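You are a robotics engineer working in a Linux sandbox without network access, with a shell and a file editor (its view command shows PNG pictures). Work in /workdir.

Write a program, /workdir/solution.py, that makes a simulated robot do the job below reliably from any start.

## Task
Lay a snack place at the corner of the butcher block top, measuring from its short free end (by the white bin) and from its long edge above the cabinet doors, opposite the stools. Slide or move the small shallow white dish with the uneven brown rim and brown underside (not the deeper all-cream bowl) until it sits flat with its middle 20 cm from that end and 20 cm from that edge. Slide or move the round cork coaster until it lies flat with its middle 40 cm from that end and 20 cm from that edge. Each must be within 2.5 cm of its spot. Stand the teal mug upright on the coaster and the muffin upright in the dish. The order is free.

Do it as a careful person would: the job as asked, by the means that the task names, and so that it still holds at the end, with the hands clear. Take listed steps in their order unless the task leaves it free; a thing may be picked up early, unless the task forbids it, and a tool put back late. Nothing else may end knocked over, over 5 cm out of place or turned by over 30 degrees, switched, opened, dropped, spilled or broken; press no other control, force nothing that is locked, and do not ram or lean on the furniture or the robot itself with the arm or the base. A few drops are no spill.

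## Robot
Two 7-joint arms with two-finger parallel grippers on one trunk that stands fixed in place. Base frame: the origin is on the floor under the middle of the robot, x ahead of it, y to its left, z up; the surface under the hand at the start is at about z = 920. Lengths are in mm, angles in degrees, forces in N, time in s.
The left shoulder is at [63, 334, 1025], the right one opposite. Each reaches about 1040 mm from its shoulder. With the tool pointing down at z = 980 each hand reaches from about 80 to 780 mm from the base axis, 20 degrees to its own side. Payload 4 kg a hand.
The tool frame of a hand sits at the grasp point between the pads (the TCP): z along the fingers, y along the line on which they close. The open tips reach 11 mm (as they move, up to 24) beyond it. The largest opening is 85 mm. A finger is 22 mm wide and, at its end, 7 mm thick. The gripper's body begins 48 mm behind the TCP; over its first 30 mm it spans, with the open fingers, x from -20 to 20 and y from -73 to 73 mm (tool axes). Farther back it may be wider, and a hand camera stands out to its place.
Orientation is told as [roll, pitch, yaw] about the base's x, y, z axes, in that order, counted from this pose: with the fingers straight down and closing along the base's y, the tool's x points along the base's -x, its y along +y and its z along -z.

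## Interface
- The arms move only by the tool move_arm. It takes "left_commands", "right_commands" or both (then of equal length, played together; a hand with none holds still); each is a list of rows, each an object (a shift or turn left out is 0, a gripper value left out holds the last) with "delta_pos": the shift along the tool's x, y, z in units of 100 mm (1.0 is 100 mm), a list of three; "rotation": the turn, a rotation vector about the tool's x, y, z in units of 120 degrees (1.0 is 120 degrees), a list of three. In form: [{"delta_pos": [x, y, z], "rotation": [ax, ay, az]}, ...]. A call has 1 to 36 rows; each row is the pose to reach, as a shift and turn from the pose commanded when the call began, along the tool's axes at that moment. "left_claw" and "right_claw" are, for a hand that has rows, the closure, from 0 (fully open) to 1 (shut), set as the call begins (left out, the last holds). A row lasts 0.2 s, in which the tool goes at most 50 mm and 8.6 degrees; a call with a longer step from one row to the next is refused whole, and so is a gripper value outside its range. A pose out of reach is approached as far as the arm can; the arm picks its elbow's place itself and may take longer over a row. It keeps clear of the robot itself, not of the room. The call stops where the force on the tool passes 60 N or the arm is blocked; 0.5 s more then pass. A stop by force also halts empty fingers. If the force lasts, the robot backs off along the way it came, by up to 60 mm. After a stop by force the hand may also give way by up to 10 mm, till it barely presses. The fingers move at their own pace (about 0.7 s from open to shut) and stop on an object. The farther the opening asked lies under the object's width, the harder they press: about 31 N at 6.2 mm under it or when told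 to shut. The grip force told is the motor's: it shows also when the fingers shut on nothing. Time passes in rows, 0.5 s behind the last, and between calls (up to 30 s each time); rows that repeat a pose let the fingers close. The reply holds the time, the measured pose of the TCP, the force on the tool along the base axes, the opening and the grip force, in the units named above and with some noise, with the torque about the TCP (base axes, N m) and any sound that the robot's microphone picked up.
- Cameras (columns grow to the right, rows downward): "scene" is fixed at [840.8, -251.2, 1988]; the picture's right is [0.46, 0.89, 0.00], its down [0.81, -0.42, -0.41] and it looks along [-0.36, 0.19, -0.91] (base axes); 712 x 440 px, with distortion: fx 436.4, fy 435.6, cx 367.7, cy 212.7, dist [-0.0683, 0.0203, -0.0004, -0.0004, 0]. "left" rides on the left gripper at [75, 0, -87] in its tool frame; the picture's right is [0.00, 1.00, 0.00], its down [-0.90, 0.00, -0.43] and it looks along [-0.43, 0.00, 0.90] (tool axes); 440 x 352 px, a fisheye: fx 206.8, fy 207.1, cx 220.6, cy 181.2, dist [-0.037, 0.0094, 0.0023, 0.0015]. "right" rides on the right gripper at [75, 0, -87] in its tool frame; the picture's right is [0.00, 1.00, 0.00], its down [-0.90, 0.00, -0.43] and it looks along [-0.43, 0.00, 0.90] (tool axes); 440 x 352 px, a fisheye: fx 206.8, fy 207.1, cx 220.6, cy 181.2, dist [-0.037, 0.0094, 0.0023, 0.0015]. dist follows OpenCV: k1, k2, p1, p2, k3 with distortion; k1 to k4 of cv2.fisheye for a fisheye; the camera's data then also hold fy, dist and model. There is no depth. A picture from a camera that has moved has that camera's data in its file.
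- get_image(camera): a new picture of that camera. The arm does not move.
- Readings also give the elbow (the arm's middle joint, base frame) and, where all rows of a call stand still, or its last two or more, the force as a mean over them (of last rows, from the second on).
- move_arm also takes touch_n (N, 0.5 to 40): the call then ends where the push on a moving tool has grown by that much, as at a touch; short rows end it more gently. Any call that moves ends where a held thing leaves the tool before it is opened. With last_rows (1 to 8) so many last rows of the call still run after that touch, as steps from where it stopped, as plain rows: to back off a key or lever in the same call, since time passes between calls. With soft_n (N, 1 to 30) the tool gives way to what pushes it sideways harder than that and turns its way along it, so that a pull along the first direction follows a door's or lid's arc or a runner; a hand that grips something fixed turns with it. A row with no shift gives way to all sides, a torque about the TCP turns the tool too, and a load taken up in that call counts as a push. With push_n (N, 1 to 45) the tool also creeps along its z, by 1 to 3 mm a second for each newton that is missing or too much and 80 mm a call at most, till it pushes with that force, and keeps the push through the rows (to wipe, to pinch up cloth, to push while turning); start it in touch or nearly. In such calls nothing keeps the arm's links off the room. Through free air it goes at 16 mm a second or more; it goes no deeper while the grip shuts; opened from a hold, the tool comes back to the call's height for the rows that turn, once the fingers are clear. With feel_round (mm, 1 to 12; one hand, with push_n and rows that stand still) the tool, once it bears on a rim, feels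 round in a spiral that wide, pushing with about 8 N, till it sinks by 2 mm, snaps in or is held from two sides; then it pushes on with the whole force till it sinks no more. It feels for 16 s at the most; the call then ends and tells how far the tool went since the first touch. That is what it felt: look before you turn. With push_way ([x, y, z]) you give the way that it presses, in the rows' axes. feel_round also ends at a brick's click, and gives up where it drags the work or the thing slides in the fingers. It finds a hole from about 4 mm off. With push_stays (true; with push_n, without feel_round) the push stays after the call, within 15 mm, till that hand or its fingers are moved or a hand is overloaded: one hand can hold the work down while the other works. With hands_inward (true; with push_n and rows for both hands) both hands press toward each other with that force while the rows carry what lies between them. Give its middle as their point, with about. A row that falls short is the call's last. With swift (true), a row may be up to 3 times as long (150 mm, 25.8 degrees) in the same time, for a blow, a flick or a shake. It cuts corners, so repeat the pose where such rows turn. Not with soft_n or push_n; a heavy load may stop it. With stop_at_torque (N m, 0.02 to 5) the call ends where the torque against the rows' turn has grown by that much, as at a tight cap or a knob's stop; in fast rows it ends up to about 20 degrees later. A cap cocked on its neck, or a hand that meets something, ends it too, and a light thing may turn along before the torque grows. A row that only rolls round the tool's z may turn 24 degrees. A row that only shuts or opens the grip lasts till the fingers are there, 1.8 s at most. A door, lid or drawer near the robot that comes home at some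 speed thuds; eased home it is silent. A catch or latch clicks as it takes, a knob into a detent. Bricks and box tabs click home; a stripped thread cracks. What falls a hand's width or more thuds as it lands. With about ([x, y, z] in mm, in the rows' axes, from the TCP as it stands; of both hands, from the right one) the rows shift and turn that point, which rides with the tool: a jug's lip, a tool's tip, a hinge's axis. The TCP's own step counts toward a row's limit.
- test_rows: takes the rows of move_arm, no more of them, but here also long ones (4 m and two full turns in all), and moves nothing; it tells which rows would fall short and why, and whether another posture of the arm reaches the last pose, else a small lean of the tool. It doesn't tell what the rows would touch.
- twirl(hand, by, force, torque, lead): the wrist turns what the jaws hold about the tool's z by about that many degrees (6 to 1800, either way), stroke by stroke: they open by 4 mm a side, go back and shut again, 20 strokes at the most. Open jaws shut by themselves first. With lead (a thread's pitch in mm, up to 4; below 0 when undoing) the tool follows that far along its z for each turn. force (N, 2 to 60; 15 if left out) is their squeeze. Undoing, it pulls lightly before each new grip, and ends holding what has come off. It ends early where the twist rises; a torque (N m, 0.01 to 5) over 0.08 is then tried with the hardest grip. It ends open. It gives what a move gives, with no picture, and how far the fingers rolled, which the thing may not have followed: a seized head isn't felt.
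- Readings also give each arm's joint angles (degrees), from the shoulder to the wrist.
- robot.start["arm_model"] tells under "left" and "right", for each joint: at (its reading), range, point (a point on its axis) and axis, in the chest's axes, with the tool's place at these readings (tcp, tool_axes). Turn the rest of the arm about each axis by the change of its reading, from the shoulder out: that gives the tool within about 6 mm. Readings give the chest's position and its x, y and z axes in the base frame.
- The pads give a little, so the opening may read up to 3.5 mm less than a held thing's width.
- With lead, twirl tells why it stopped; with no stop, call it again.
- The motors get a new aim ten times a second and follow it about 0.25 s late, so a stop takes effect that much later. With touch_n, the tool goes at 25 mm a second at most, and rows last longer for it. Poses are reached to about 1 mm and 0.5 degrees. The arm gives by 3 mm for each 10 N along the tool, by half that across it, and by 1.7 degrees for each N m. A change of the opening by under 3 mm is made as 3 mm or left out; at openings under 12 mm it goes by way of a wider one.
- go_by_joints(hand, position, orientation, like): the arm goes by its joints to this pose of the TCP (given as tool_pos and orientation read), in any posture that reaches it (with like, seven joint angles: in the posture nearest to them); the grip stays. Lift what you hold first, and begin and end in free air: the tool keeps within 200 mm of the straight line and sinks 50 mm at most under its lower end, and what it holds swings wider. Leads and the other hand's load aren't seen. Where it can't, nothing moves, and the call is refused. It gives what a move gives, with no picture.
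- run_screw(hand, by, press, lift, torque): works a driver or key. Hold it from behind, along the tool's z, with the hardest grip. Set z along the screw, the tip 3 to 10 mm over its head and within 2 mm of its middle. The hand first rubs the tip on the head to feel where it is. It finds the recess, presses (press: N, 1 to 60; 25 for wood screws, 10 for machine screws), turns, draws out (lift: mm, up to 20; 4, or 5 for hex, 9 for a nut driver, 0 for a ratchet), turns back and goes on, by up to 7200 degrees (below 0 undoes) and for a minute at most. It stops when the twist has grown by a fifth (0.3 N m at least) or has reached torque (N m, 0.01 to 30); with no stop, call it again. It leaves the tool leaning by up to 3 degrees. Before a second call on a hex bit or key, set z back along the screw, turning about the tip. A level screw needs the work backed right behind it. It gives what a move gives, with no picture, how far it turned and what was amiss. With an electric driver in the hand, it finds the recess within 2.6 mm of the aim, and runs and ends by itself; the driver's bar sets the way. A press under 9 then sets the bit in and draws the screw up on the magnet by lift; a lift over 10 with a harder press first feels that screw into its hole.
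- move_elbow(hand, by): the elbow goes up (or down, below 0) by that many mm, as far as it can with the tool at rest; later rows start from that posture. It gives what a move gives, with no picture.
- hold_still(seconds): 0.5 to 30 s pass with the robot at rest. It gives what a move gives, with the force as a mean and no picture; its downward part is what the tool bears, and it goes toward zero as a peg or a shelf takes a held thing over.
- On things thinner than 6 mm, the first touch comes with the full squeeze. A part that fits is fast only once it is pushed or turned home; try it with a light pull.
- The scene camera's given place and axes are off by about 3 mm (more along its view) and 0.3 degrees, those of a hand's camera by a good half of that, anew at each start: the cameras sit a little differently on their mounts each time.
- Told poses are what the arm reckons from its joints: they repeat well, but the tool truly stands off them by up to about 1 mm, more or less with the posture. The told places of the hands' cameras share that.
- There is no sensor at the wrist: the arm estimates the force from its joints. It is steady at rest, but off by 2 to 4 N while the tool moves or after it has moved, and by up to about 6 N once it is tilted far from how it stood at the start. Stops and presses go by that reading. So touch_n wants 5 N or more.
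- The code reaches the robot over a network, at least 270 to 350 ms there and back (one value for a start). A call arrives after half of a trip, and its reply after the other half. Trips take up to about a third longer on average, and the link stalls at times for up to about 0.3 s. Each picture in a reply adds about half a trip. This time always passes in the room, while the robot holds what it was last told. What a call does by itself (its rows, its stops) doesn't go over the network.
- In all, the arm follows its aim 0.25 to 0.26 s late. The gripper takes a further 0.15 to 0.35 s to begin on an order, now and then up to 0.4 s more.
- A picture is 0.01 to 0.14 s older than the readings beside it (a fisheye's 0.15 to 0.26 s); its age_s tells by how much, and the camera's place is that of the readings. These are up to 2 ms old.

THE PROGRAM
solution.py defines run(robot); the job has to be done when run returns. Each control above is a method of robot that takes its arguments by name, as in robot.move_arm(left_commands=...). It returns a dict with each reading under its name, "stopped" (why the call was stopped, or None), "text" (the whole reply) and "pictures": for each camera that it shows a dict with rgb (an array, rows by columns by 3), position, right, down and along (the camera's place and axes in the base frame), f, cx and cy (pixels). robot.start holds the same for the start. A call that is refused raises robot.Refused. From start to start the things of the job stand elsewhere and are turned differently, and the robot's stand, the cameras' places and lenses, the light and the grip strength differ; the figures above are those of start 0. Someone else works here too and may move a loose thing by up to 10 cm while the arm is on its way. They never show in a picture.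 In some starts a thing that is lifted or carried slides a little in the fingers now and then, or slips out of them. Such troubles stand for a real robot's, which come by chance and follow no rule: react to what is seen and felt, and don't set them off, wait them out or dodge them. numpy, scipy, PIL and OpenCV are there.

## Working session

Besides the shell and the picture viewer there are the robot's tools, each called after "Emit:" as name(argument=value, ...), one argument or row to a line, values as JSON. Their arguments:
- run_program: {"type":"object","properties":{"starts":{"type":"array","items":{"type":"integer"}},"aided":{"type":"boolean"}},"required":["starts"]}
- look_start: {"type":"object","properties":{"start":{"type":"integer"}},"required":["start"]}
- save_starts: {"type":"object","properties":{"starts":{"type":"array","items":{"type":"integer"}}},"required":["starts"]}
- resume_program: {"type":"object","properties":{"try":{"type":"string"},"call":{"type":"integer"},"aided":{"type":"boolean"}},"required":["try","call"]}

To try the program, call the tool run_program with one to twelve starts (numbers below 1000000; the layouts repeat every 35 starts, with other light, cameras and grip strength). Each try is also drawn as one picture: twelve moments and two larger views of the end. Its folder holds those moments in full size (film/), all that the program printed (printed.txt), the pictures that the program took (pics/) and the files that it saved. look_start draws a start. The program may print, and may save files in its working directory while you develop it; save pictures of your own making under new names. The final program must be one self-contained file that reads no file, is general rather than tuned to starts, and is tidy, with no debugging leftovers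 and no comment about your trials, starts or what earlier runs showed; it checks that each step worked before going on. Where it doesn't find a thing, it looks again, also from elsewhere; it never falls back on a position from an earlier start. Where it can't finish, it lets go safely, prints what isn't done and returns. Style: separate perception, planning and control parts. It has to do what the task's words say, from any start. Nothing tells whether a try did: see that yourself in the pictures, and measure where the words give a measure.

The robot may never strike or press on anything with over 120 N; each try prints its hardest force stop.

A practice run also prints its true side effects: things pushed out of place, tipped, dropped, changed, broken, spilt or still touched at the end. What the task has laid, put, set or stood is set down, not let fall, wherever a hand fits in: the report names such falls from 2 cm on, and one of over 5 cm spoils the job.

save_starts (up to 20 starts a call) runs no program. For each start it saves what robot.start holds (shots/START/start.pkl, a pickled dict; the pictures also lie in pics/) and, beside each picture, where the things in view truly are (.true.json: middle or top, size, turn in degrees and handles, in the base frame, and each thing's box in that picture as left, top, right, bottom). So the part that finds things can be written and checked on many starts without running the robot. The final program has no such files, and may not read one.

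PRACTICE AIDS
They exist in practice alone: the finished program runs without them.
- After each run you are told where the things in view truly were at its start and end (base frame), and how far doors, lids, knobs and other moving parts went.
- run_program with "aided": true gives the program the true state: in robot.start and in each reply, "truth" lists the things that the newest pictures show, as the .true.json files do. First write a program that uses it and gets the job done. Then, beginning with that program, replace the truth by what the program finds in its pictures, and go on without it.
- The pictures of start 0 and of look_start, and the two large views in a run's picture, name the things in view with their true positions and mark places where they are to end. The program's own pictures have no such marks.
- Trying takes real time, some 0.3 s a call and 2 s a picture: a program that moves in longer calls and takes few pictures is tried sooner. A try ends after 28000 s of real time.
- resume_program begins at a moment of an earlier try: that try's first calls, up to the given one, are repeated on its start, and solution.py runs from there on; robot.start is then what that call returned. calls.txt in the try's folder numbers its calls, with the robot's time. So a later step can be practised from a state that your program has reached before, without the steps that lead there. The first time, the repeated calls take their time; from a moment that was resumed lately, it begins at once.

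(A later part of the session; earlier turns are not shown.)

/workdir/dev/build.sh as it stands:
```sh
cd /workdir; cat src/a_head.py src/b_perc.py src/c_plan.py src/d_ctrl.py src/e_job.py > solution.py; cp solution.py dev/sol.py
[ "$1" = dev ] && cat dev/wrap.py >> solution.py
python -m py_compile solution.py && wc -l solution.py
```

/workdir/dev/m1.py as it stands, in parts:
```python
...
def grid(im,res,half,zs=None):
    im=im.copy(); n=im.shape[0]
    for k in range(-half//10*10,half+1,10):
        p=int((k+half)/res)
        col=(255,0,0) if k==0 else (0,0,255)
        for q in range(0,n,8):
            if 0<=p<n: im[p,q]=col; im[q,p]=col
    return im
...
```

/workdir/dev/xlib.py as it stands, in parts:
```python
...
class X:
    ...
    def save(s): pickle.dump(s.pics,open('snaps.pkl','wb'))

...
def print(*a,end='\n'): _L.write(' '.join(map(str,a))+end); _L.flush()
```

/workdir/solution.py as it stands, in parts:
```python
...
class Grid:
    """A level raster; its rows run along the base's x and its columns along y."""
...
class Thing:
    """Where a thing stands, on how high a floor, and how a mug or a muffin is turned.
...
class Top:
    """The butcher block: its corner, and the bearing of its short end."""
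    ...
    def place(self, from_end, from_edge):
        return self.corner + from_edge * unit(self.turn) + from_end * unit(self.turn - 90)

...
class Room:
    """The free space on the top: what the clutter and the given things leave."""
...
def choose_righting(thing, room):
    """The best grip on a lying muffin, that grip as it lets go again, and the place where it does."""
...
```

```bash
cd /workdir && bash dev/build.sh && awk 'length>110{print FILENAME": "FNR}' solution.py; python -m pyflakes solution.py 2>&1 | head; python - <<'EOF'
import ast,re
s=open('/workdir/solution.py').read(); t=ast.parse(s)
names=set()
for n in ast.walk(t):
    if isinstance(n,(ast.FunctionDef,ast.ClassDef)): names.add(n.name)
for n in t.body:
    if isinstance(n,ast.Assign):
        for x in ast.walk(n.targets[0]):
            if isinstance(x,ast.Name): names.add(x.id)
print([n for n in names if len(re.findall(r'\b'+n+r'\b',s))<2])
print(re.findall(r'open\(|pickle|truth|start \d|trial|debug',s))
EOF
sed -n '/^def lying_grips/,/^def free_place/p' solution.py; cp -r src dev/src_v5; md5sum solution.py
```

```text
1403 solution.py
python3.13: No module named pyflakes
[]
[]
def lying_grips(hand, thing):
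    """Grips across a lying muffin's axis, each with the sign of a lean toward its cap."""
    for way, lean in itertools.product((1, -1), LEANS):
        skew = wrapped(bearing(way * unit(thing.turn)) - bearing(thing.xy - SHOULDERS[hand][:2]))
        grip = Grip(hand, LYING_HEIGHT, lean, skew)
        if abs(skew) < 110 and easy_for_wrist(grip, thing.xy):
            yield grip, way


def tippings(thing, grip, way, room):
    """Ways to tip a lying muffin up where it is, as the last grip, its places and their costs.

    The fingers swing along with the muffin; the less they can, the more it has to turn in them.
    """
    place = thing.xy - TIPPING_LENGTH * unit(thing.turn)
    skew = wrapped(grip.heading(thing.xy) - bearing(place - SHOULDERS[grip.hand][:2]))
    if room.gap(place, SHAPES["muffin"].radius, 0.0) > 0 and room.top.inset(place) > 80:
        for swing in (70, 55, 40):
            lean = grip.lean + way * swing
            if lean in LEANS:
                yield Grip(grip.hand, MUFFIN_GRIP_HEIGHT, lean, skew), place[None], (70 - swing) / 2.5


def shiftings(thing, grip, room):
    """Ways to lay it across the arm at a roomy place instead, where it is easily tipped up."""
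    places = Grid.around(thing.xy, 240.0, 60.0).xy.reshape(-1, 2)
    way_there = np.linspace(thing.xy, places, 7)[2:]
    places = places[(room.gap(way_there, 55.0, 0.0).min(0) > 0) & (room.top.inset(places) > 140)]
    costs = (25 + distance(places, thing.xy) / 40 + 30 * ramp(room.gap(places, 100.0, 0.0), 20, -20)
             + np.abs(distance(places, SHOULDERS[grip.hand][:2]) - 480) / 15)
    for skew in (-90, 90):
        if abs(skew - grip.skew) < 115:
            yield replace(grip, skew=skew), places, costs + abs(skew - grip.skew) / 45


def choose_righting(thing, room):
    """The best grip on a lying muffin, that grip as it lets go again, and the place where it does."""
    ranked = []
    for grip, way in itertools.chain(*(lying_grips(hand, thing) for hand in SHOULDERS)):
        taking = room.crowding("muffin", thing, grip, thing.xy) + (grip.lean / 25) ** 2 + abs(grip.skew) / 60
        for last, places, costs in [*tippings(thing, grip, way, room), *shiftings(thing, grip, room)]:
            halfway = replace(last, lean=(grip.lean + last.lean) / 2, skew=(grip.skew + last.skew) / 2)
            costs = (costs + taking + (last.lean / 25) ** 2 + room.crowding("muffin", thing, last, places)
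                     + room.crowding("muffin", thing, halfway, (thing.xy + places) / 2))
            easy = easy_for_wrist(last, places)
            ranked += [(cost, grip, last, place) for cost, place in zip(costs[easy], places[easy])]
    return min(ranked, key=lambda entry: entry[0])[1:] if ranked else None


def righting_path(thing, grip, last, place):
    start, end = grip.pose(thing.xy, thing.floor), last.pose(place, thing.floor)
    return [start + part * (end - start) + rise * UP
            for part, rise in (TIPPING if last.height > grip.height else SHIFTING)]


def free_place(name, near, room):
b9172853f71750fecccc951d0eabab17  solution.py
```

```bash
cd /workdir && python - <<'EOF'
from solution import *
top=Top(np.array([320.,560]),0.); grid=Grid([100,-900],[1100,800],8.)
room=Room(top,grid,np.ones(grid.shape,bool),{'dish':Thing(top.place(200,200))})
print(choose_righting(Thing(np.array([600.,100]),0,30.,True),room))
room=Room(top,grid,np.zeros(grid.shape,bool),{})
for xy in ([330,500],[1100,0],[350,-700]):
    print(choose_righting(Thing(np.array(xy,float),0,30.,True),room))
EOF
```

```text
None
(Grip(hand='left', height=35.0, lean=0, skew=np.float64(-1.8701607832883838), roll=180.0, ahead=0.0, aside=0.0, opening=85.0, closed=0.0), Grip(hand='left', height=35.0, lean=0, skew=-90, roll=180.0, ahead=0.0, aside=0.0, opening=85.0, closed=0.0), array([510., 380.]))
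None
(Grip(hand='right', height=35.0, lean=0, skew=np.float64(81.89812495151625), roll=180.0, ahead=0.0, aside=0.0, opening=85.0, closed=0.0), Grip(hand='right', height=35.0, lean=0, skew=90, roll=180.0, ahead=0.0, aside=0.0, opening=85.0, closed=0.0), array([ 470., -580.]))
```

Emit:
run_program(
  starts=[1012,1013,1014,1015,1016,1017,1018,1019,1020,1021,1022,1023],
)

```text
start 1012: the program ran to its end; ended at 353 s after 173 calls; force stops 0; side effects: none; picture: runs/050_start1012/film.png
truly, at the start (base frame, mm): game dish middle [605.0, 155.0, 941.0], turned 71.0 degrees; butcher block top top [780.0, -270.0, 920.0], turned 90.0 degrees; coaster middle [660.0, -250.0, 923.0], turned 90.0 degrees; mug middle [454.0, -99.0, 968.0], turned -42.0 degrees; muffin middle [815.0, -318.0, 957.0], turned -1.0 degrees; sponge middle [610.0, -340.0, 934.0]; spoon middle [721.0, -440.0, 923.0], turned 98.0 degrees
truly, at the end (base frame, mm): game dish middle [476.0, 261.0, 941.0], turned 79.0 degrees; butcher block top top [780.0, -270.0, 920.0], turned 90.0 degrees; coaster middle [469.0, 60.0, 923.0], turned 126.0 degrees; mug middle [487.0, 52.0, 975.0], turned -27.0 degrees; muffin middle [479.0, 264.0, 964.0], turned 54.0 degrees
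The snack place is laid.

start 1013: the program ran to its end; ended at 297 s after 153 calls; force stops 0; side effects: none; picture: runs/050_start1013/film.png
truly, at the start (base frame, mm): game dish middle [579.0, 225.0, 941.0], turned 147.0 degrees; butcher block top top [730.0, -320.0, 920.0], turned 90.0 degrees; coaster middle [610.0, -300.0, 923.0], turned 90.0 degrees; mug middle [462.0, -182.0, 968.0], turned -31.0 degrees; muffin middle [791.0, -57.0, 957.0], turned -90.0 degrees; sponge middle [560.0, -390.0, 934.0]; spoon middle [671.0, -490.0, 923.0], turned 98.0 degrees
truly, at the end (base frame, mm): game dish middle [421.0, 211.0, 941.0], turned 140.0 degrees; butcher block top top [730.0, -320.0, 920.0], turned 90.0 degrees; coaster middle [421.0, 2.0, 923.0], turned 130.0 degrees; mug middle [441.0, 1.0, 975.0], turned -9.0 degrees; muffin middle [424.0, 212.0, 964.0], turned -53.0 degrees
The snack place is laid.

start 1014: the program ran to its end; ended at 302 s after 147 calls; force stops 0; side effects: none; picture: runs/050_start1014/film.png
truly, at the start (base frame, mm): game dish middle [494.0, -64.0, 941.0], turned -60.0 degrees; butcher block top top [780.0, -320.0, 920.0], turned 90.0 degrees; coaster middle [660.0, -300.0, 923.0], turned 90.0 degrees; mug middle [418.0, -333.0, 968.0], turned -160.0 degrees; muffin middle [687.0, -73.0, 957.0], turned -41.0 degrees; sponge middle [610.0, -390.0, 934.0]; spoon middle [721.0, -490.0, 923.0], turned 98.0 degrees; bowl middle [700.0, -630.0, 951.0], turned 90.0 degrees
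truly, at the end (base frame, mm): game dish middle [477.0, 211.0, 941.0], turned -34.0 degrees; butcher block top top [780.0, -320.0, 920.0], turned 90.0 degrees; coaster middle [474.0, 9.0, 923.0], turned 126.0 degrees; mug middle [468.0, -6.0, 975.0], turned -122.0 degrees; muffin middle [481.0, 211.0, 964.0], turned -24.0 degrees
The snack place is laid.

start 1015: the program ran to its end; ended at 321 s after 164 calls; force stops 0; side effects: none; picture: runs/050_start1015/film.png
truly, at the start (base frame, mm): game dish middle [678.0, 55.0, 941.0], turned -5.0 degrees; butcher block top top [780.0, -220.0, 920.0], turned 90.0 degrees; coaster middle [660.0, -200.0, 923.0], turned 90.0 degrees; mug middle [519.0, -432.0, 968.0], turned 166.0 degrees; muffin middle [774.0, -134.0, 957.0], turned 104.0 degrees; sponge middle [610.0, -290.0, 934.0]
truly, at the end (base frame, mm): game dish middle [477.0, 306.0, 941.0], turned 10.0 degrees; butcher block top top [780.0, -220.0, 920.0], turned 90.0 degrees; coaster middle [475.0, 103.0, 923.0], turned 124.0 degrees; mug middle [463.0, 90.0, 975.0], turned -137.0 degrees; muffin middle [479.0, 305.0, 964.0], turned 143.0 degrees
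Looking afresh: the muffin is no longer where it was seen.
The snack place is laid.

start 1016: the program ran to its end; ended at 316 s after 151 calls; force stops 0; side effects: none; picture: runs/050_start1016/film.png
truly, at the start (base frame, mm): game dish middle [496.0, 84.0, 941.0], turned 5.0 degrees; butcher block top top [780.0, -270.0, 920.0], turned 90.0 degrees; coaster middle [660.0, -250.0, 923.0], turned 90.0 degrees; mug middle [305.0, -419.0, 968.0], turned 85.0 degrees; muffin middle [814.0, -309.0, 957.0], turned 100.0 degrees; sponge middle [610.0, -340.0, 934.0]
truly, at the end (base frame, mm): game dish middle [475.0, 259.0, 941.0], turned 24.0 degrees; butcher block top top [780.0, -270.0, 920.0], turned 90.0 degrees; coaster middle [472.0, 56.0, 923.0], turned 125.0 degrees; mug middle [459.0, 64.0, 975.0], turned 154.0 degrees; muffin middle [478.0, 261.0, 964.0], turned 155.0 degrees; jerky pouch middle [415.0, -1105.0, 1020.0], turned -180.0 degrees
The snack place is laid.

start 1017: the program ran to its end; ended at 320 s after 166 calls; force stops 0; side effects: none; picture: runs/050_start1017/film.png
truly, at the start (base frame, mm): game dish middle [518.0, 254.0, 941.0], turned 133.0 degrees; butcher block top top [780.0, -170.0, 920.0], turned 90.0 degrees; coaster middle [660.0, -150.0, 923.0], turned 90.0 degrees; mug middle [493.0, -252.0, 968.0], turned -76.0 degrees; muffin middle [806.0, 4.0, 957.0], turned -156.0 degrees; sponge middle [610.0, -240.0, 934.0]; spoon middle [721.0, -340.0, 923.0], turned 98.0 degrees; bowl middle [700.0, -480.0, 951.0], turned 90.0 degrees
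truly, at the end (base frame, mm): game dish middle [473.0, 360.0, 941.0], turned 145.0 degrees; butcher block top top [780.0, -170.0, 920.0], turned 90.0 degrees; coaster middle [466.0, 161.0, 923.0], turned 121.0 degrees; mug middle [484.0, 150.0, 975.0], turned -35.0 degrees; muffin middle [474.0, 362.0, 964.0], turned -128.0 degrees; jerky pouch middle [415.0, -1005.0, 1020.0], turned -180.0 degrees; wooden catch-all bowl middle [415.0, -1050.0, 970.0], turned 90.0 degrees
The snack place is laid.

start 1018: the program ran to its end; ended at 336 s after 173 calls; force stops 0; side effects: none; picture: runs/050_start1018/film.png
truly, at the start (base frame, mm): game dish middle [584.0, 72.0, 941.0], turned -64.0 degrees; butcher block top top [830.0, -320.0, 920.0], turned 90.0 degrees; coaster middle [710.0, -300.0, 923.0], turned 90.0 degrees; mug middle [514.0, -499.0, 968.0], turned 87.0 degrees; muffin middle [875.0, 34.0, 957.0], turned -11.0 degrees
truly, at the end (base frame, mm): game dish middle [528.0, 210.0, 941.0], turned -56.0 degrees; butcher block top top [830.0, -320.0, 920.0], turned 90.0 degrees; coaster middle [519.0, 11.0, 923.0], turned 121.0 degrees; mug middle [511.0, 22.0, 975.0], turned 140.0 degrees; muffin middle [532.0, 210.0, 964.0], turned 16.0 degrees
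The snack place is laid.

start 1019: the program ran to its end; ended at 361 s after 179 calls; force stops 0; side effects: none; picture: runs/050_start1019/film.png
truly, at the start (base frame, mm): game dish middle [654.0, 116.0, 941.0], turned -158.0 degrees; butcher block top top [680.0, -220.0, 920.0], turned 90.0 degrees; coaster middle [560.0, -200.0, 923.0], turned 90.0 degrees; mug middle [372.0, -30.0, 968.0], turned -17.0 degrees; muffin middle [631.0, -26.0, 957.0], turned -90.0 degrees; sponge middle [510.0, -290.0, 934.0]; spoon middle [621.0, -390.0, 923.0], turned 98.0 degrees
truly, at the end (base frame, mm): game dish middle [369.0, 312.0, 941.0], turned -130.0 degrees; butcher block top top [680.0, -220.0, 920.0], turned 90.0 degrees; coaster middle [366.0, 109.0, 923.0], turned 130.0 degrees; mug middle [386.0, 108.0, 975.0], turned -2.0 degrees; muffin middle [371.0, 313.0, 964.0], turned -56.0 degrees; jerky pouch middle [315.0, -1055.0, 1020.0], turned -180.0 degrees; wooden catch-all bowl middle [315.0, -1100.0, 970.0], turned 90.0 degrees
Looking afresh: the muffin slipped out of the fingers.
The snack place is laid.

start 1020: the program ran to its end; ended at 355 s after 171 calls; force stops 0; side effects: none; picture: runs/050_start1020/film.png
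truly, at the start (base frame, mm): game dish middle [648.0, 146.0, 941.0], turned 63.0 degrees; butcher block top top [780.0, -320.0, 920.0], turned 90.0 degrees; coaster middle [660.0, -300.0, 923.0], turned 90.0 degrees; mug middle [475.0, -267.0, 968.0], turned 96.0 degrees; muffin middle [782.0, -313.0, 957.0], turned 28.0 degrees; sponge middle [610.0, -390.0, 934.0]
truly, at the end (base frame, mm): game dish middle [477.0, 209.0, 941.0], turned 63.0 degrees; butcher block top top [780.0, -320.0, 920.0], turned 90.0 degrees; coaster middle [472.0, 11.0, 923.0], turned 126.0 degrees; mug middle [463.0, 24.0, 975.0], turned 129.0 degrees; muffin middle [480.0, 213.0, 964.0], turned 78.0 degrees
The snack place is laid.

start 1021: the program ran to its end; ended at 340 s after 169 calls; force stops 0; side effects: none; picture: runs/050_start1021/film.png
truly, at the start (base frame, mm): game dish middle [514.0, 256.0, 941.0], turned -128.0 degrees; butcher block top top [830.0, -170.0, 920.0], turned 90.0 degrees; coaster middle [710.0, -150.0, 923.0], turned 90.0 degrees; mug middle [499.0, -338.0, 968.0], turned 59.0 degrees; muffin middle [883.0, -64.0, 957.0], turned 81.0 degrees; sponge middle [660.0, -240.0, 934.0]
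truly, at the end (base frame, mm): game dish middle [526.0, 361.0, 941.0], turned -115.0 degrees; butcher block top top [830.0, -170.0, 920.0], turned 90.0 degrees; coaster middle [523.0, 160.0, 923.0], turned 120.0 degrees; mug middle [527.0, 180.0, 975.0], turned 102.0 degrees; muffin middle [532.0, 364.0, 964.0], turned 118.0 degrees; jerky pouch middle [465.0, -1005.0, 1020.0], turned -180.0 degrees
The snack place is laid.

start 1022: the program ran to its end; ended at 344 s after 169 calls; force stops 0; side effects: none; picture: runs/050_start1022/film.png
truly, at the start (base frame, mm): game dish middle [644.0, -31.0, 941.0], turned 137.0 degrees; butcher block top top [830.0, -270.0, 920.0], turned 90.0 degrees; coaster middle [710.0, -250.0, 923.0], turned 90.0 degrees; mug middle [398.0, -100.0, 968.0], turned 153.0 degrees; muffin middle [816.0, -93.0, 957.0], turned 99.0 degrees; sponge middle [660.0, -340.0, 934.0]
truly, at the end (base frame, mm): game dish middle [524.0, 263.0, 941.0], turned 156.0 degrees; butcher block top top [830.0, -270.0, 920.0], turned 90.0 degrees; coaster middle [524.0, 56.0, 923.0], turned 122.0 degrees; mug middle [506.0, 58.0, 975.0], turned 174.0 degrees; muffin middle [526.0, 265.0, 964.0], turned 133.0 degrees
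Looking afresh: the dish is no longer where it was seen.
The snack place is laid.

start 1023: the program ran to its end; ended at 320 s after 162 calls; force stops 0; side effects: none; picture: runs/050_start1023/film.png
truly, at the start (base frame, mm): game dish middle [532.0, 335.0, 941.0], turned -126.0 degrees; butcher block top top [680.0, -170.0, 920.0], turned 90.0 degrees; coaster middle [560.0, -150.0, 923.0], turned 90.0 degrees; mug middle [317.0, -350.0, 968.0], turned 112.0 degrees; muffin middle [734.0, 54.0, 957.0], turned -23.0 degrees; sponge middle [510.0, -240.0, 934.0]; spoon middle [621.0, -340.0, 923.0], turned 98.0 degrees
truly, at the end (base frame, mm): game dish middle [369.0, 362.0, 941.0], turned -116.0 degrees; butcher block top top [680.0, -170.0, 920.0], turned 90.0 degrees; coaster middle [367.0, 156.0, 923.0], turned 127.0 degrees; mug middle [350.0, 161.0, 975.0], turned 177.0 degrees; muffin middle [372.0, 364.0, 964.0], turned 7.0 degrees; jerky pouch middle [315.0, -1005.0, 1020.0], turned -180.0 degrees; mints pouch middle [300.0, -1050.0, 1017.0], turned -180.0 degrees; wooden catch-all bowl middle [315.0, -1050.0, 970.0], turned 90.0 degrees
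Looking afresh: the dish is no longer where it was seen.
The snack place is laid.
```

```bash
cd /workdir && md5sum solution.py runs/050_start1012/solution.py && python - <<'EOF'
import numpy as np
R={ # top, dish, coaster, mug(+yaw), muffin at the end, as reported
1012:((780,-270),(476,261,941),(469,60,923),(487,52,975,-27),(479,264,964)),
1013:((730,-320),(421,211,941),(421,2,923),(441,1,975,-9),(424,212,964)),
1014:((780,-320),(477,211,941),(474,9,923),(468,-6,975,-122),(481,211,964)),
1015:((780,-220),(477,306,941),(475,103,923),(463,90,975,-137),(479,305,964)),
1016:((780,-270),(475,259,941),(472,56,923),(459,64,975,154),(478,261,964)),
1017:((780,-170),(473,360,941),(466,161,923),(484,150,975,-35),(474,362,964)),
1018:((830,-320),(528,210,941),(519,11,923),(511,22,975,140),(532,210,964)),
1019:((680,-220),(369,312,941),(366,109,923),(386,108,975,-2),(371,313,964)),
1020:((780,-320),(477,209,941),(472,11,923),(463,24,975,129),(480,213,964)),
1021:((830,-170),(526,361,941),(523,160,923),(527,180,975,102),(532,364,964)),
1022:((830,-270),(524,263,941),(524,56,923),(506,58,975,174),(526,265,964)),
1023:((680,-170),(369,362,941),(367,156,923),(350,161,975,177),(372,364,964))}
n=np.linalg.norm
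for s,(t,d,c,m,f) in R.items():
    t=np.array(t); a=np.radians(m[3]); ax=np.array(m[:2])-19.5*np.array([np.cos(a),np.sin(a)])
    print(s,'dish %.1f coaster %.1f mug-on-coaster %.1f muffin-in-dish %.1f'%(n(d[:2]-(t+[-310,530])),n(c[:2]-(t+[-310,330])),n(ax-c[:2]),n(np.subtract(f[:2],d[:2]))),d[2],c[2],m[2],f[2])
from PIL import Image
print(Image.open('runs/050_start1019/film.png').size)
EOF
ls runs/050_start1019/film
```

```text
b9172853f71750fecccc951d0eabab17  solution.py
b9172853f71750fecccc951d0eabab17  runs/050_start1012/solution.py
1012 dish 6.1 coaster 1.0 mug-on-coaster 1.1 muffin-in-dish 4.2 941 923 975 964
1013 dish 1.4 coaster 8.1 mug-on-coaster 2.2 muffin-in-dish 3.2 941 923 975 964
1014 dish 7.1 coaster 4.1 mug-on-coaster 4.6 muffin-in-dish 4.0 941 923 975 964
1015 dish 8.1 coaster 8.6 mug-on-coaster 2.3 muffin-in-dish 2.2 941 923 975 964
1016 dish 5.1 coaster 4.5 mug-on-coaster 4.6 muffin-in-dish 3.6 941 923 975 964
1017 dish 3.0 coaster 4.1 mug-on-coaster 2.0 muffin-in-dish 2.2 941 923 975 964
1018 dish 8.0 coaster 1.4 mug-on-coaster 7.1 muffin-in-dish 4.0 941 923 975 964
1019 dish 2.2 coaster 4.1 mug-on-coaster 0.6 muffin-in-dish 2.2 941 923 975 964
1020 dish 7.1 coaster 2.2 mug-on-coaster 3.9 muffin-in-dish 5.0 941 923 975 964
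1021 dish 6.1 coaster 3.0 mug-on-coaster 8.1 muffin-in-dish 6.7 941 923 975 964
1022 dish 5.0 coaster 5.7 mug-on-coaster 1.4 muffin-in-dish 2.8 941 923 975 964
1023 dish 2.2 coaster 5.0 mug-on-coaster 4.7 muffin-in-dish 3.6 941 923 975 964
(1280, 1000)
00_0s.png
01_21s.png
02_47s.png
03_71s.png
04_95s.png
05_119s.png
06_149s.png
07_185s.png
08_231s.png
09_288s.png
10_331s.png
11_361s.png
```

View /workdir/runs/050_start1019/film.png

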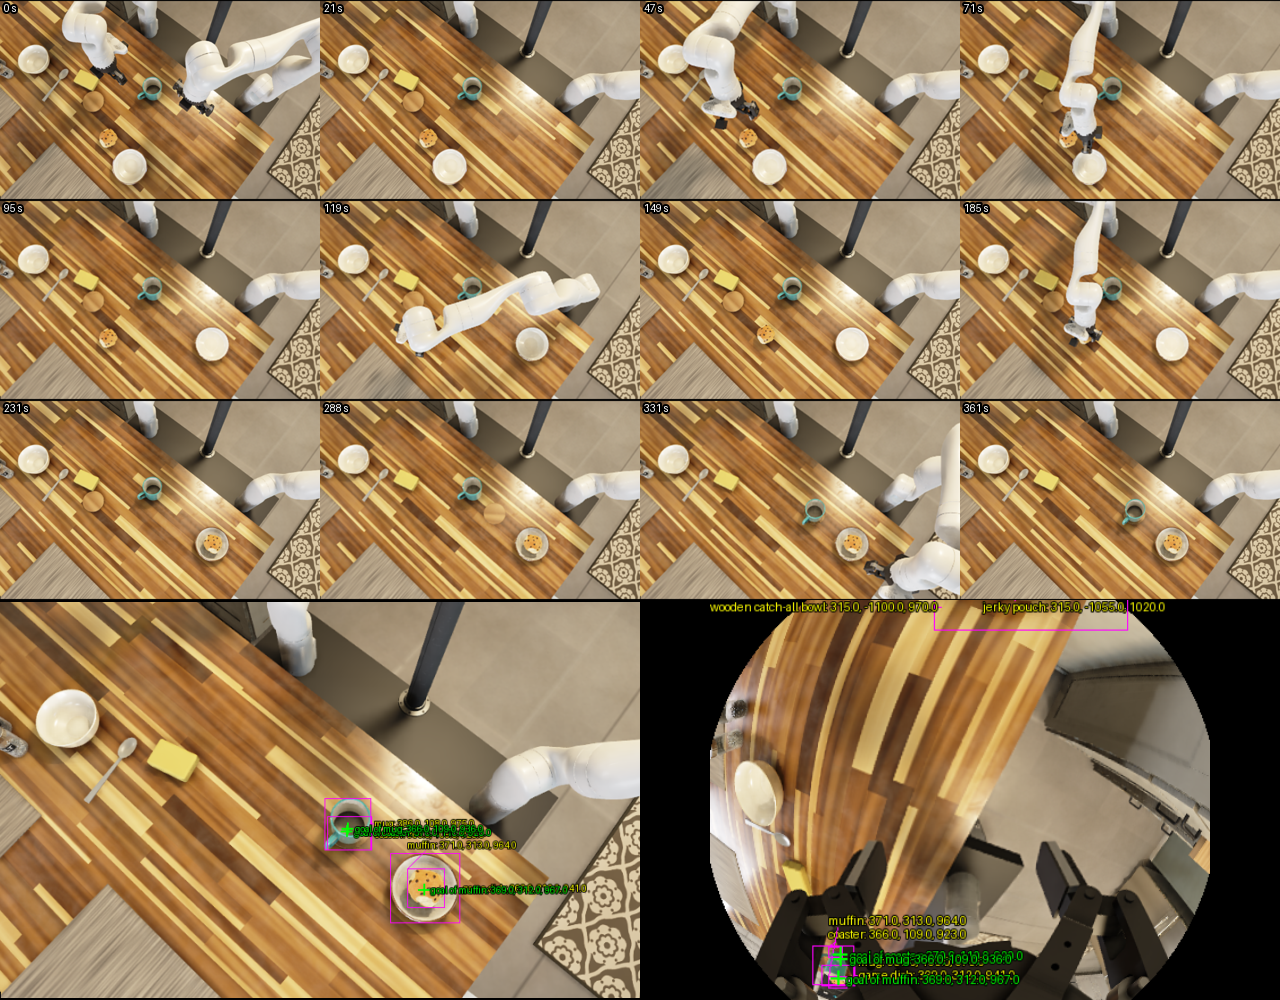

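```bash
cd /workdir && python - <<'EOF'
from PIL import Image, ImageDraw
import glob
W,H=480,297
o=Image.new('RGB',(W*3,H*4))
for i,s in enumerate(range(1012,1024)):
    f=sorted(glob.glob(f'runs/050_start{s}/film/11_*.png'))[0]
    im=Image.open(f).convert('RGB').resize((W,H),Image.LANCZOS); d=ImageDraw.Draw(im); d.rectangle([0,0,36,13],fill=0); d.text((3,1),str(s))
    o.paste(im,(W*(i%3),H*(i//3)))
o.save('dev/ends.png')
EOF
for s in 1015 1019 1022 1023; do cat runs/050_start$s/printed.txt; done; grep -ci "stopped" runs/050_start*/calls.txt
```

```text
Looking afresh: the muffin is no longer where it was seen.
The snack place is laid.
Looking afresh: the muffin slipped out of the fingers.
The snack place is laid.
Looking afresh: the dish is no longer where it was seen.
The snack place is laid.
Looking afresh: the dish is no longer where it was seen.
The snack place is laid.
runs/050_start1012/calls.txt:0
runs/050_start1013/calls.txt:0
runs/050_start1014/calls.txt:0
runs/050_start1015/calls.txt:0
runs/050_start1016/calls.txt:0
runs/050_start1017/calls.txt:0
runs/050_start1018/calls.txt:0
runs/050_start1019/calls.txt:0
runs/050_start1020/calls.txt:0
runs/050_start1021/calls.txt:0
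runs/050_start1022/calls.txt:0
runs/050_start1023/calls.txt:0
```

View /workdir/dev/ends.png

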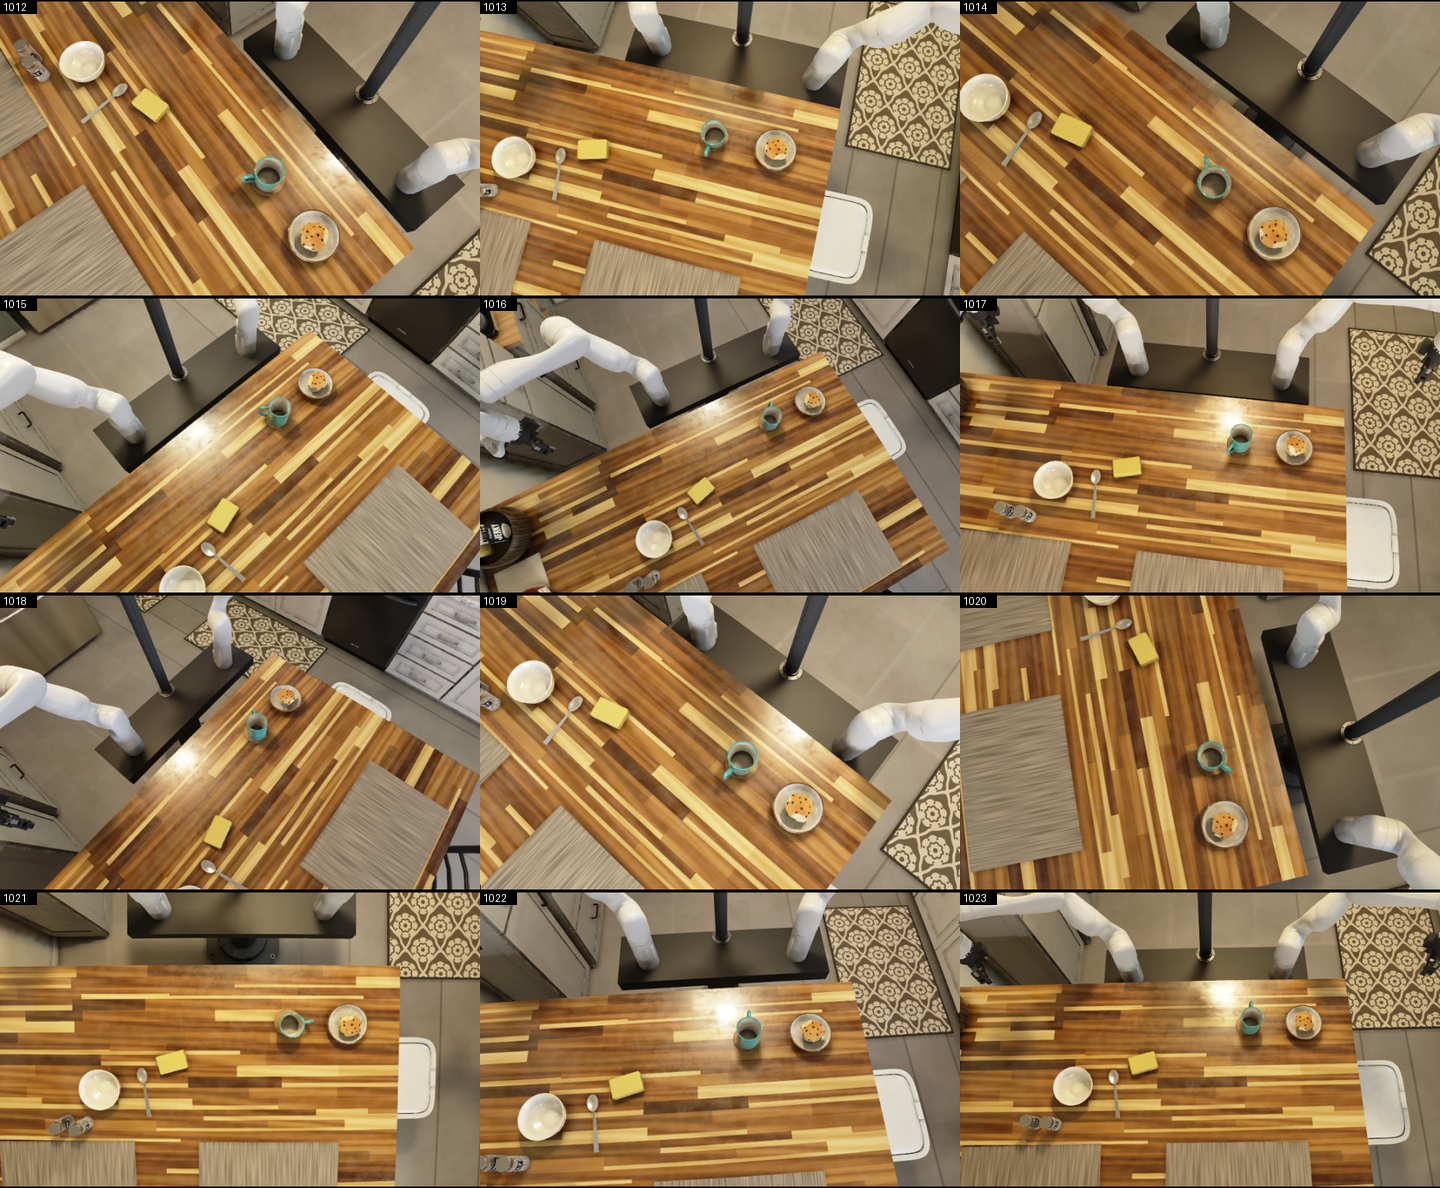

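Emit:
run_program(
  starts=[1024,1025,1026,1027,1028,1029,1030,1031,1032,1033,1034,1040],
)

```text
start 1024: the program ran to its end; ended at 429 s after 225 calls; force stops 0; side effects: none; picture: runs/051_start1024/film.png
truly, at the start (base frame, mm): game dish middle [618.0, 229.0, 941.0], turned 118.0 degrees; butcher block top top [730.0, -270.0, 920.0], turned 90.0 degrees; coaster middle [610.0, -250.0, 923.0], turned 90.0 degrees; mug middle [426.0, -212.0, 968.0], turned -78.0 degrees; muffin middle [783.0, -260.0, 957.0], turned -131.0 degrees; sponge middle [560.0, -340.0, 934.0]; spoon middle [671.0, -440.0, 923.0], turned 98.0 degrees
truly, at the end (base frame, mm): game dish middle [420.0, 259.0, 941.0], turned 117.0 degrees; butcher block top top [730.0, -270.0, 920.0], turned 90.0 degrees; coaster middle [422.0, 54.0, 923.0], turned 128.0 degrees; mug middle [432.0, 39.0, 975.0], turned -54.0 degrees; muffin middle [423.0, 260.0, 964.0], turned -78.0 degrees
Looking afresh: the muffin slipped out of the fingers.
Looking afresh: the muffin shifted in the fingers.
Looking afresh: the muffin shifted in the fingers.
The snack place is laid.

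start 1025: the program ran to its end; ended at 340 s after 174 calls; force stops 0; side effects: none; picture: runs/051_start1025/film.png
truly, at the start (base frame, mm): game dish middle [408.0, 89.0, 941.0], turned 8.0 degrees; butcher block top top [680.0, -220.0, 920.0], turned 90.0 degrees; coaster middle [560.0, -200.0, 923.0], turned 90.0 degrees; mug middle [242.0, -209.0, 968.0], turned -177.0 degrees; muffin middle [776.0, -276.0, 957.0], turned -111.0 degrees; sponge middle [510.0, -290.0, 934.0]; spoon middle [621.0, -390.0, 923.0], turned 98.0 degrees
truly, at the end (base frame, mm): game dish middle [367.0, 313.0, 941.0], turned 24.0 degrees; butcher block top top [680.0, -220.0, 920.0], turned 90.0 degrees; coaster middle [366.0, 109.0, 923.0], turned 130.0 degrees; mug middle [356.0, 99.0, 975.0], turned -141.0 degrees; muffin middle [370.0, 313.0, 964.0], turned -42.0 degrees; jerky pouch middle [315.0, -1055.0, 1020.0], turned -180.0 degrees; wooden catch-all bowl middle [315.0, -1100.0, 970.0], turned 90.0 degrees
Looking afresh: the muffin shifted in the fingers.
The snack place is laid.

start 1026: the program ran to its end; ended at 340 s after 161 calls; force stops 0; side effects: none; picture: runs/051_start1026/film.png
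truly, at the start (base frame, mm): game dish middle [815.0, 107.0, 941.0], turned 8.0 degrees; butcher block top top [780.0, -320.0, 920.0], turned 90.0 degrees; coaster middle [660.0, -300.0, 923.0], turned 90.0 degrees; mug middle [324.0, -529.0, 968.0], turned -75.0 degrees; muffin middle [798.0, -40.0, 957.0], turned 98.0 degrees; sponge middle [610.0, -390.0, 934.0]
truly, at the end (base frame, mm): game dish middle [477.0, 208.0, 941.0], turned 6.0 degrees; butcher block top top [780.0, -320.0, 920.0], turned 90.0 degrees; coaster middle [474.0, 8.0, 923.0], turned 127.0 degrees; mug middle [495.0, 5.0, 975.0], turned -10.0 degrees; muffin middle [483.0, 212.0, 964.0], turned 130.0 degrees
Looking afresh: the mug is no longer where it was seen.
The snack place is laid.

start 1027: the program ran to its end; ended at 316 s after 157 calls; force stops 0; side effects: none; picture: runs/051_start1027/film.png
truly, at the start (base frame, mm): game dish middle [584.0, -68.0, 941.0], turned -166.0 degrees; butcher block top top [780.0, -270.0, 920.0], turned 90.0 degrees; coaster middle [660.0, -250.0, 923.0], turned 90.0 degrees; mug middle [458.0, -242.0, 968.0], turned -108.0 degrees; muffin middle [688.0, 94.0, 957.0], turned -14.0 degrees; sponge middle [610.0, -340.0, 934.0]; spoon middle [721.0, -440.0, 923.0], turned 98.0 degrees
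truly, at the end (base frame, mm): game dish middle [477.0, 257.0, 941.0], turned -141.0 degrees; butcher block top top [780.0, -270.0, 920.0], turned 90.0 degrees; coaster middle [475.0, 54.0, 923.0], turned 125.0 degrees; mug middle [480.0, 36.0, 975.0], turned -81.0 degrees; muffin middle [480.0, 256.0, 964.0], turned -3.0 degrees
The snack place is laid.

start 1028: the program ran to its end; ended at 301 s after 148 calls; force stops 0; side effects: none; picture: runs/051_start1028/film.png
truly, at the start (base frame, mm): game dish middle [783.0, 3.0, 941.0], turned -176.0 degrees; butcher block top top [780.0, -220.0, 920.0], turned 90.0 degrees; coaster middle [660.0, -200.0, 923.0], turned 90.0 degrees; mug middle [371.0, -277.0, 968.0], turned 145.0 degrees; muffin middle [651.0, -45.0, 957.0], turned 171.0 degrees; sponge middle [610.0, -290.0, 934.0]
truly, at the end (base frame, mm): game dish middle [475.0, 308.0, 941.0], turned -156.0 degrees; butcher block top top [780.0, -220.0, 920.0], turned 90.0 degrees; coaster middle [471.0, 103.0, 923.0], turned 124.0 degrees; mug middle [453.0, 102.0, 975.0], turned -176.0 degrees; muffin middle [477.0, 309.0, 964.0], turned -160.0 degrees
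The snack place is laid.

start 1029: the program ran to its end; ended at 335 s after 165 calls; force stops 0; side effects: none; picture: runs/051_start1029/film.png
truly, at the start (base frame, mm): game dish middle [623.0, 251.0, 941.0], turned 80.0 degrees; butcher block top top [780.0, -170.0, 920.0], turned 90.0 degrees; coaster middle [660.0, -150.0, 923.0], turned 90.0 degrees; mug middle [357.0, -327.0, 968.0], turned 102.0 degrees; muffin middle [677.0, 0.0, 957.0], turned 42.0 degrees; sponge middle [610.0, -240.0, 934.0]
truly, at the end (base frame, mm): game dish middle [470.0, 363.0, 941.0], turned 93.0 degrees; butcher block top top [780.0, -170.0, 920.0], turned 90.0 degrees; coaster middle [467.0, 162.0, 923.0], turned 120.0 degrees; mug middle [452.0, 173.0, 975.0], turned 154.0 degrees; muffin middle [472.0, 363.0, 964.0], turned 74.0 degrees; jerky pouch middle [415.0, -1005.0, 1020.0], turned -180.0 degrees; wooden catch-all bowl middle [415.0, -1050.0, 970.0], turned 90.0 degrees
The snack place is laid.

start 1030: the program ran to its end; ended at 295 s after 148 calls; force stops 0; side effects: none; picture: runs/051_start1030/film.png
truly, at the start (base frame, mm): game dish middle [589.0, 170.0, 941.0], turned 60.0 degrees; butcher block top top [730.0, -270.0, 920.0], turned 90.0 degrees; coaster middle [610.0, -250.0, 923.0], turned 90.0 degrees; mug middle [300.0, -441.0, 968.0], turned 91.0 degrees; muffin middle [779.0, -21.0, 957.0], turned 128.0 degrees; sponge middle [560.0, -340.0, 934.0]
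truly, at the end (base frame, mm): game dish middle [416.0, 262.0, 941.0], turned 69.0 degrees; butcher block top top [730.0, -270.0, 920.0], turned 90.0 degrees; coaster middle [418.0, 56.0, 923.0], turned 129.0 degrees; mug middle [401.0, 65.0, 975.0], turned 165.0 degrees; muffin middle [419.0, 264.0, 964.0], turned 144.0 degrees
The snack place is laid.

start 1031: the program ran to its end; ended at 304 s after 149 calls; force stops 0; side effects: none; picture: runs/051_start1031/film.png
truly, at the start (base frame, mm): game dish middle [461.0, 193.0, 941.0], turned -158.0 degrees; butcher block top top [780.0, -220.0, 920.0], turned 90.0 degrees; coaster middle [660.0, -200.0, 923.0], turned 90.0 degrees; mug middle [486.0, -418.0, 968.0], turned 86.0 degrees; muffin middle [844.0, 63.0, 957.0], turned 106.0 degrees; sponge middle [610.0, -290.0, 934.0]; spoon middle [721.0, -390.0, 923.0], turned 98.0 degrees
truly, at the end (base frame, mm): game dish middle [472.0, 309.0, 941.0], turned -144.0 degrees; butcher block top top [780.0, -220.0, 920.0], turned 90.0 degrees; coaster middle [468.0, 101.0, 923.0], turned 123.0 degrees; mug middle [457.0, 116.0, 975.0], turned 141.0 degrees; muffin middle [473.0, 311.0, 964.0], turned 138.0 degrees
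The snack place is laid.

start 1032: the program ran to its end; ended at 394 s after 192 calls; force stops 0; side effects: none; picture: runs/051_start1032/film.png
truly, at the start (base frame, mm): game dish middle [661.0, -74.0, 941.0], turned -107.0 degrees; butcher block top top [780.0, -370.0, 920.0], turned 90.0 degrees; coaster middle [660.0, -350.0, 923.0], turned 90.0 degrees; mug middle [405.0, -627.0, 968.0], turned -68.0 degrees; muffin middle [824.0, -312.0, 957.0], turned -180.0 degrees; sponge middle [610.0, -440.0, 934.0]; spoon middle [721.0, -540.0, 923.0], turned 98.0 degrees
truly, at the end (base frame, mm): game dish middle [473.0, 162.0, 941.0], turned -95.0 degrees; butcher block top top [780.0, -370.0, 920.0], turned 90.0 degrees; coaster middle [471.0, -39.0, 923.0], turned 127.0 degrees; mug middle [489.0, -35.0, 975.0], turned 10.0 degrees; muffin middle [477.0, 161.0, 964.0], turned -131.0 degrees
Looking afresh: the muffin is no longer where it was seen.
The snack place is laid.

start 1033: the program ran to its end; ended at 370 s after 177 calls; force stops 0; side effects: none; picture: runs/051_start1033/film.png
truly, at the start (base frame, mm): game dish middle [727.0, -8.0, 941.0], turned 38.0 degrees; butcher block top top [780.0, -320.0, 920.0], turned 90.0 degrees; coaster middle [660.0, -300.0, 923.0], turned 90.0 degrees; mug middle [518.0, -128.0, 968.0], turned 116.0 degrees; muffin middle [812.0, -205.0, 957.0], turned 2.0 degrees; sponge middle [610.0, -390.0, 934.0]
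truly, at the end (base frame, mm): game dish middle [477.0, 210.0, 941.0], turned 47.0 degrees; butcher block top top [780.0, -320.0, 920.0], turned 90.0 degrees; coaster middle [474.0, 10.0, 923.0], turned 127.0 degrees; mug middle [466.0, 25.0, 975.0], turned 132.0 degrees; muffin middle [480.0, 212.0, 964.0], turned 47.0 degrees
The snack place is laid.

start 1034: the program ran to its end; ended at 309 s after 150 calls; force stops 0; side effects: none; picture: runs/051_start1034/film.png
truly, at the start (base frame, mm): game dish middle [642.0, 87.0, 941.0], turned 96.0 degrees; butcher block top top [780.0, -270.0, 920.0], turned 90.0 degrees; coaster middle [660.0, -250.0, 923.0], turned 90.0 degrees; mug middle [413.0, -458.0, 968.0], turned 9.0 degrees; muffin middle [847.0, -18.0, 957.0], turned -64.0 degrees; sponge middle [610.0, -340.0, 934.0]; spoon middle [721.0, -440.0, 923.0], turned 98.0 degrees
truly, at the end (base frame, mm): game dish middle [474.0, 259.0, 941.0], turned 106.0 degrees; butcher block top top [780.0, -270.0, 920.0], turned 90.0 degrees; coaster middle [473.0, 55.0, 923.0], turned 125.0 degrees; mug middle [480.0, 73.0, 975.0], turned 73.0 degrees; muffin middle [477.0, 260.0, 964.0], turned -32.0 degrees
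The snack place is laid.

start 1040: the program ran to its end; ended at 292 s after 142 calls; force stops 0; side effects: none; picture: runs/051_start1040/film.png
truly, at the start (base frame, mm): game dish middle [610.0, 324.0, 941.0], turned 172.0 degrees; butcher block top top [830.0, -170.0, 920.0], turned 90.0 degrees; coaster middle [710.0, -150.0, 923.0], turned 90.0 degrees; mug middle [599.0, -407.0, 968.0], turned -16.0 degrees; muffin middle [726.0, 15.0, 957.0], turned 154.0 degrees; sponge middle [660.0, -240.0, 934.0]
truly, at the end (base frame, mm): game dish middle [524.0, 356.0, 941.0], turned 174.0 degrees; butcher block top top [830.0, -170.0, 920.0], turned 90.0 degrees; coaster middle [522.0, 153.0, 923.0], turned 120.0 degrees; mug middle [540.0, 164.0, 975.0], turned 34.0 degrees; muffin middle [527.0, 356.0, 964.0], turned -177.0 degrees; jerky pouch middle [465.0, -1005.0, 1020.0], turned -180.0 degrees; mints pouch middle [450.0, -1050.0, 1017.0], turned -180.0 degrees
The snack place is laid.
```

```bash
cd /workdir && md5sum solution.py runs/051_start1040/solution.py && python - <<'EOF'
import numpy as np, glob
from PIL import Image, ImageDraw
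R={
1024:((730,-270),(420,259,941),(422,54,923),(432,39,975,-54),(423,260,964)),
1025:((680,-220),(367,313,941),(366,109,923),(356,99,975,-141),(370,313,964)),
1026:((780,-320),(477,208,941),(474,8,923),(495,5,975,-10),(483,212,964)),
1027:((780,-270),(477,257,941),(475,54,923),(480,36,975,-81),(480,256,964)),
1028:((780,-220),(475,308,941),(471,103,923),(453,102,975,-176),(477,309,964)),
1029:((780,-170),(470,363,941),(467,162,923),(452,173,975,154),(472,363,964)),
1030:((730,-270),(416,262,941),(418,56,923),(401,65,975,165),(419,264,964)),
1031:((780,-220),(472,309,941),(468,101,923),(457,116,975,141),(473,311,964)),
1032:((780,-370),(473,162,941),(471,-39,923),(489,-35,975,10),(477,161,964)),
1033:((780,-320),(477,210,941),(474,10,923),(466,25,975,132),(480,212,964)),
1034:((780,-270),(474,259,941),(473,55,923),(480,73,975,73),(477,260,964)),
1040:((830,-170),(524,356,941),(522,153,923),(540,164,975,34),(527,356,964))}
n=np.linalg.norm; W,H=480,297; o=Image.new('RGB',(W*3,H*4))
for i,(s,(t,d,c,m,f)) in enumerate(R.items()):
    t=np.array(t); a=np.radians(m[3]); ax=np.array(m[:2])-19.5*np.array([np.cos(a),np.sin(a)])
    print(s,'dish %.1f coaster %.1f mug-on-coaster %.1f muffin-in-dish %.1f'%(n(d[:2]-(t+[-310,530])),n(c[:2]-(t+[-310,330])),n(ax-c[:2]),n(np.subtract(f[:2],d[:2]))))
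    im=Image.open(sorted(glob.glob(f'runs/051_start{s}/film/11_*.png'))[0]).convert('RGB').resize((W,H),Image.LANCZOS); dr=ImageDraw.Draw(im); dr.rectangle([0,0,36,13],fill=0); dr.text((3,1),str(s)); o.paste(im,(W*(i%3),H*(i//3)))
o.save('dev/ends2.png')
EOF
```

```text
b9172853f71750fecccc951d0eabab17  solution.py
b9172853f71750fecccc951d0eabab17  runs/051_start1040/solution.py
1024 dish 1.0 coaster 6.3 mug-on-coaster 1.7 muffin-in-dish 3.2
1025 dish 4.2 coaster 4.1 mug-on-coaster 5.6 muffin-in-dish 3.0
1026 dish 7.3 coaster 4.5 mug-on-coaster 1.8 muffin-in-dish 7.2
1027 dish 7.6 coaster 7.8 mug-on-coaster 2.3 muffin-in-dish 3.2
1028 dish 5.4 coaster 7.1 mug-on-coaster 1.5 muffin-in-dish 2.2
1029 dish 3.0 coaster 3.6 mug-on-coaster 3.5 muffin-in-dish 2.0
1030 dish 4.5 coaster 4.5 mug-on-coaster 4.4 muffin-in-dish 3.6
1031 dish 2.2 coaster 9.2 mug-on-coaster 5.0 muffin-in-dish 2.2
1032 dish 3.6 coaster 1.4 mug-on-coaster 1.4 muffin-in-dish 4.1
1033 dish 7.0 coaster 4.0 mug-on-coaster 5.1 muffin-in-dish 3.6
1034 dish 4.1 coaster 5.8 mug-on-coaster 1.5 muffin-in-dish 3.2
1040 dish 5.7 coaster 7.3 mug-on-coaster 1.8 muffin-in-dish 3.0
```

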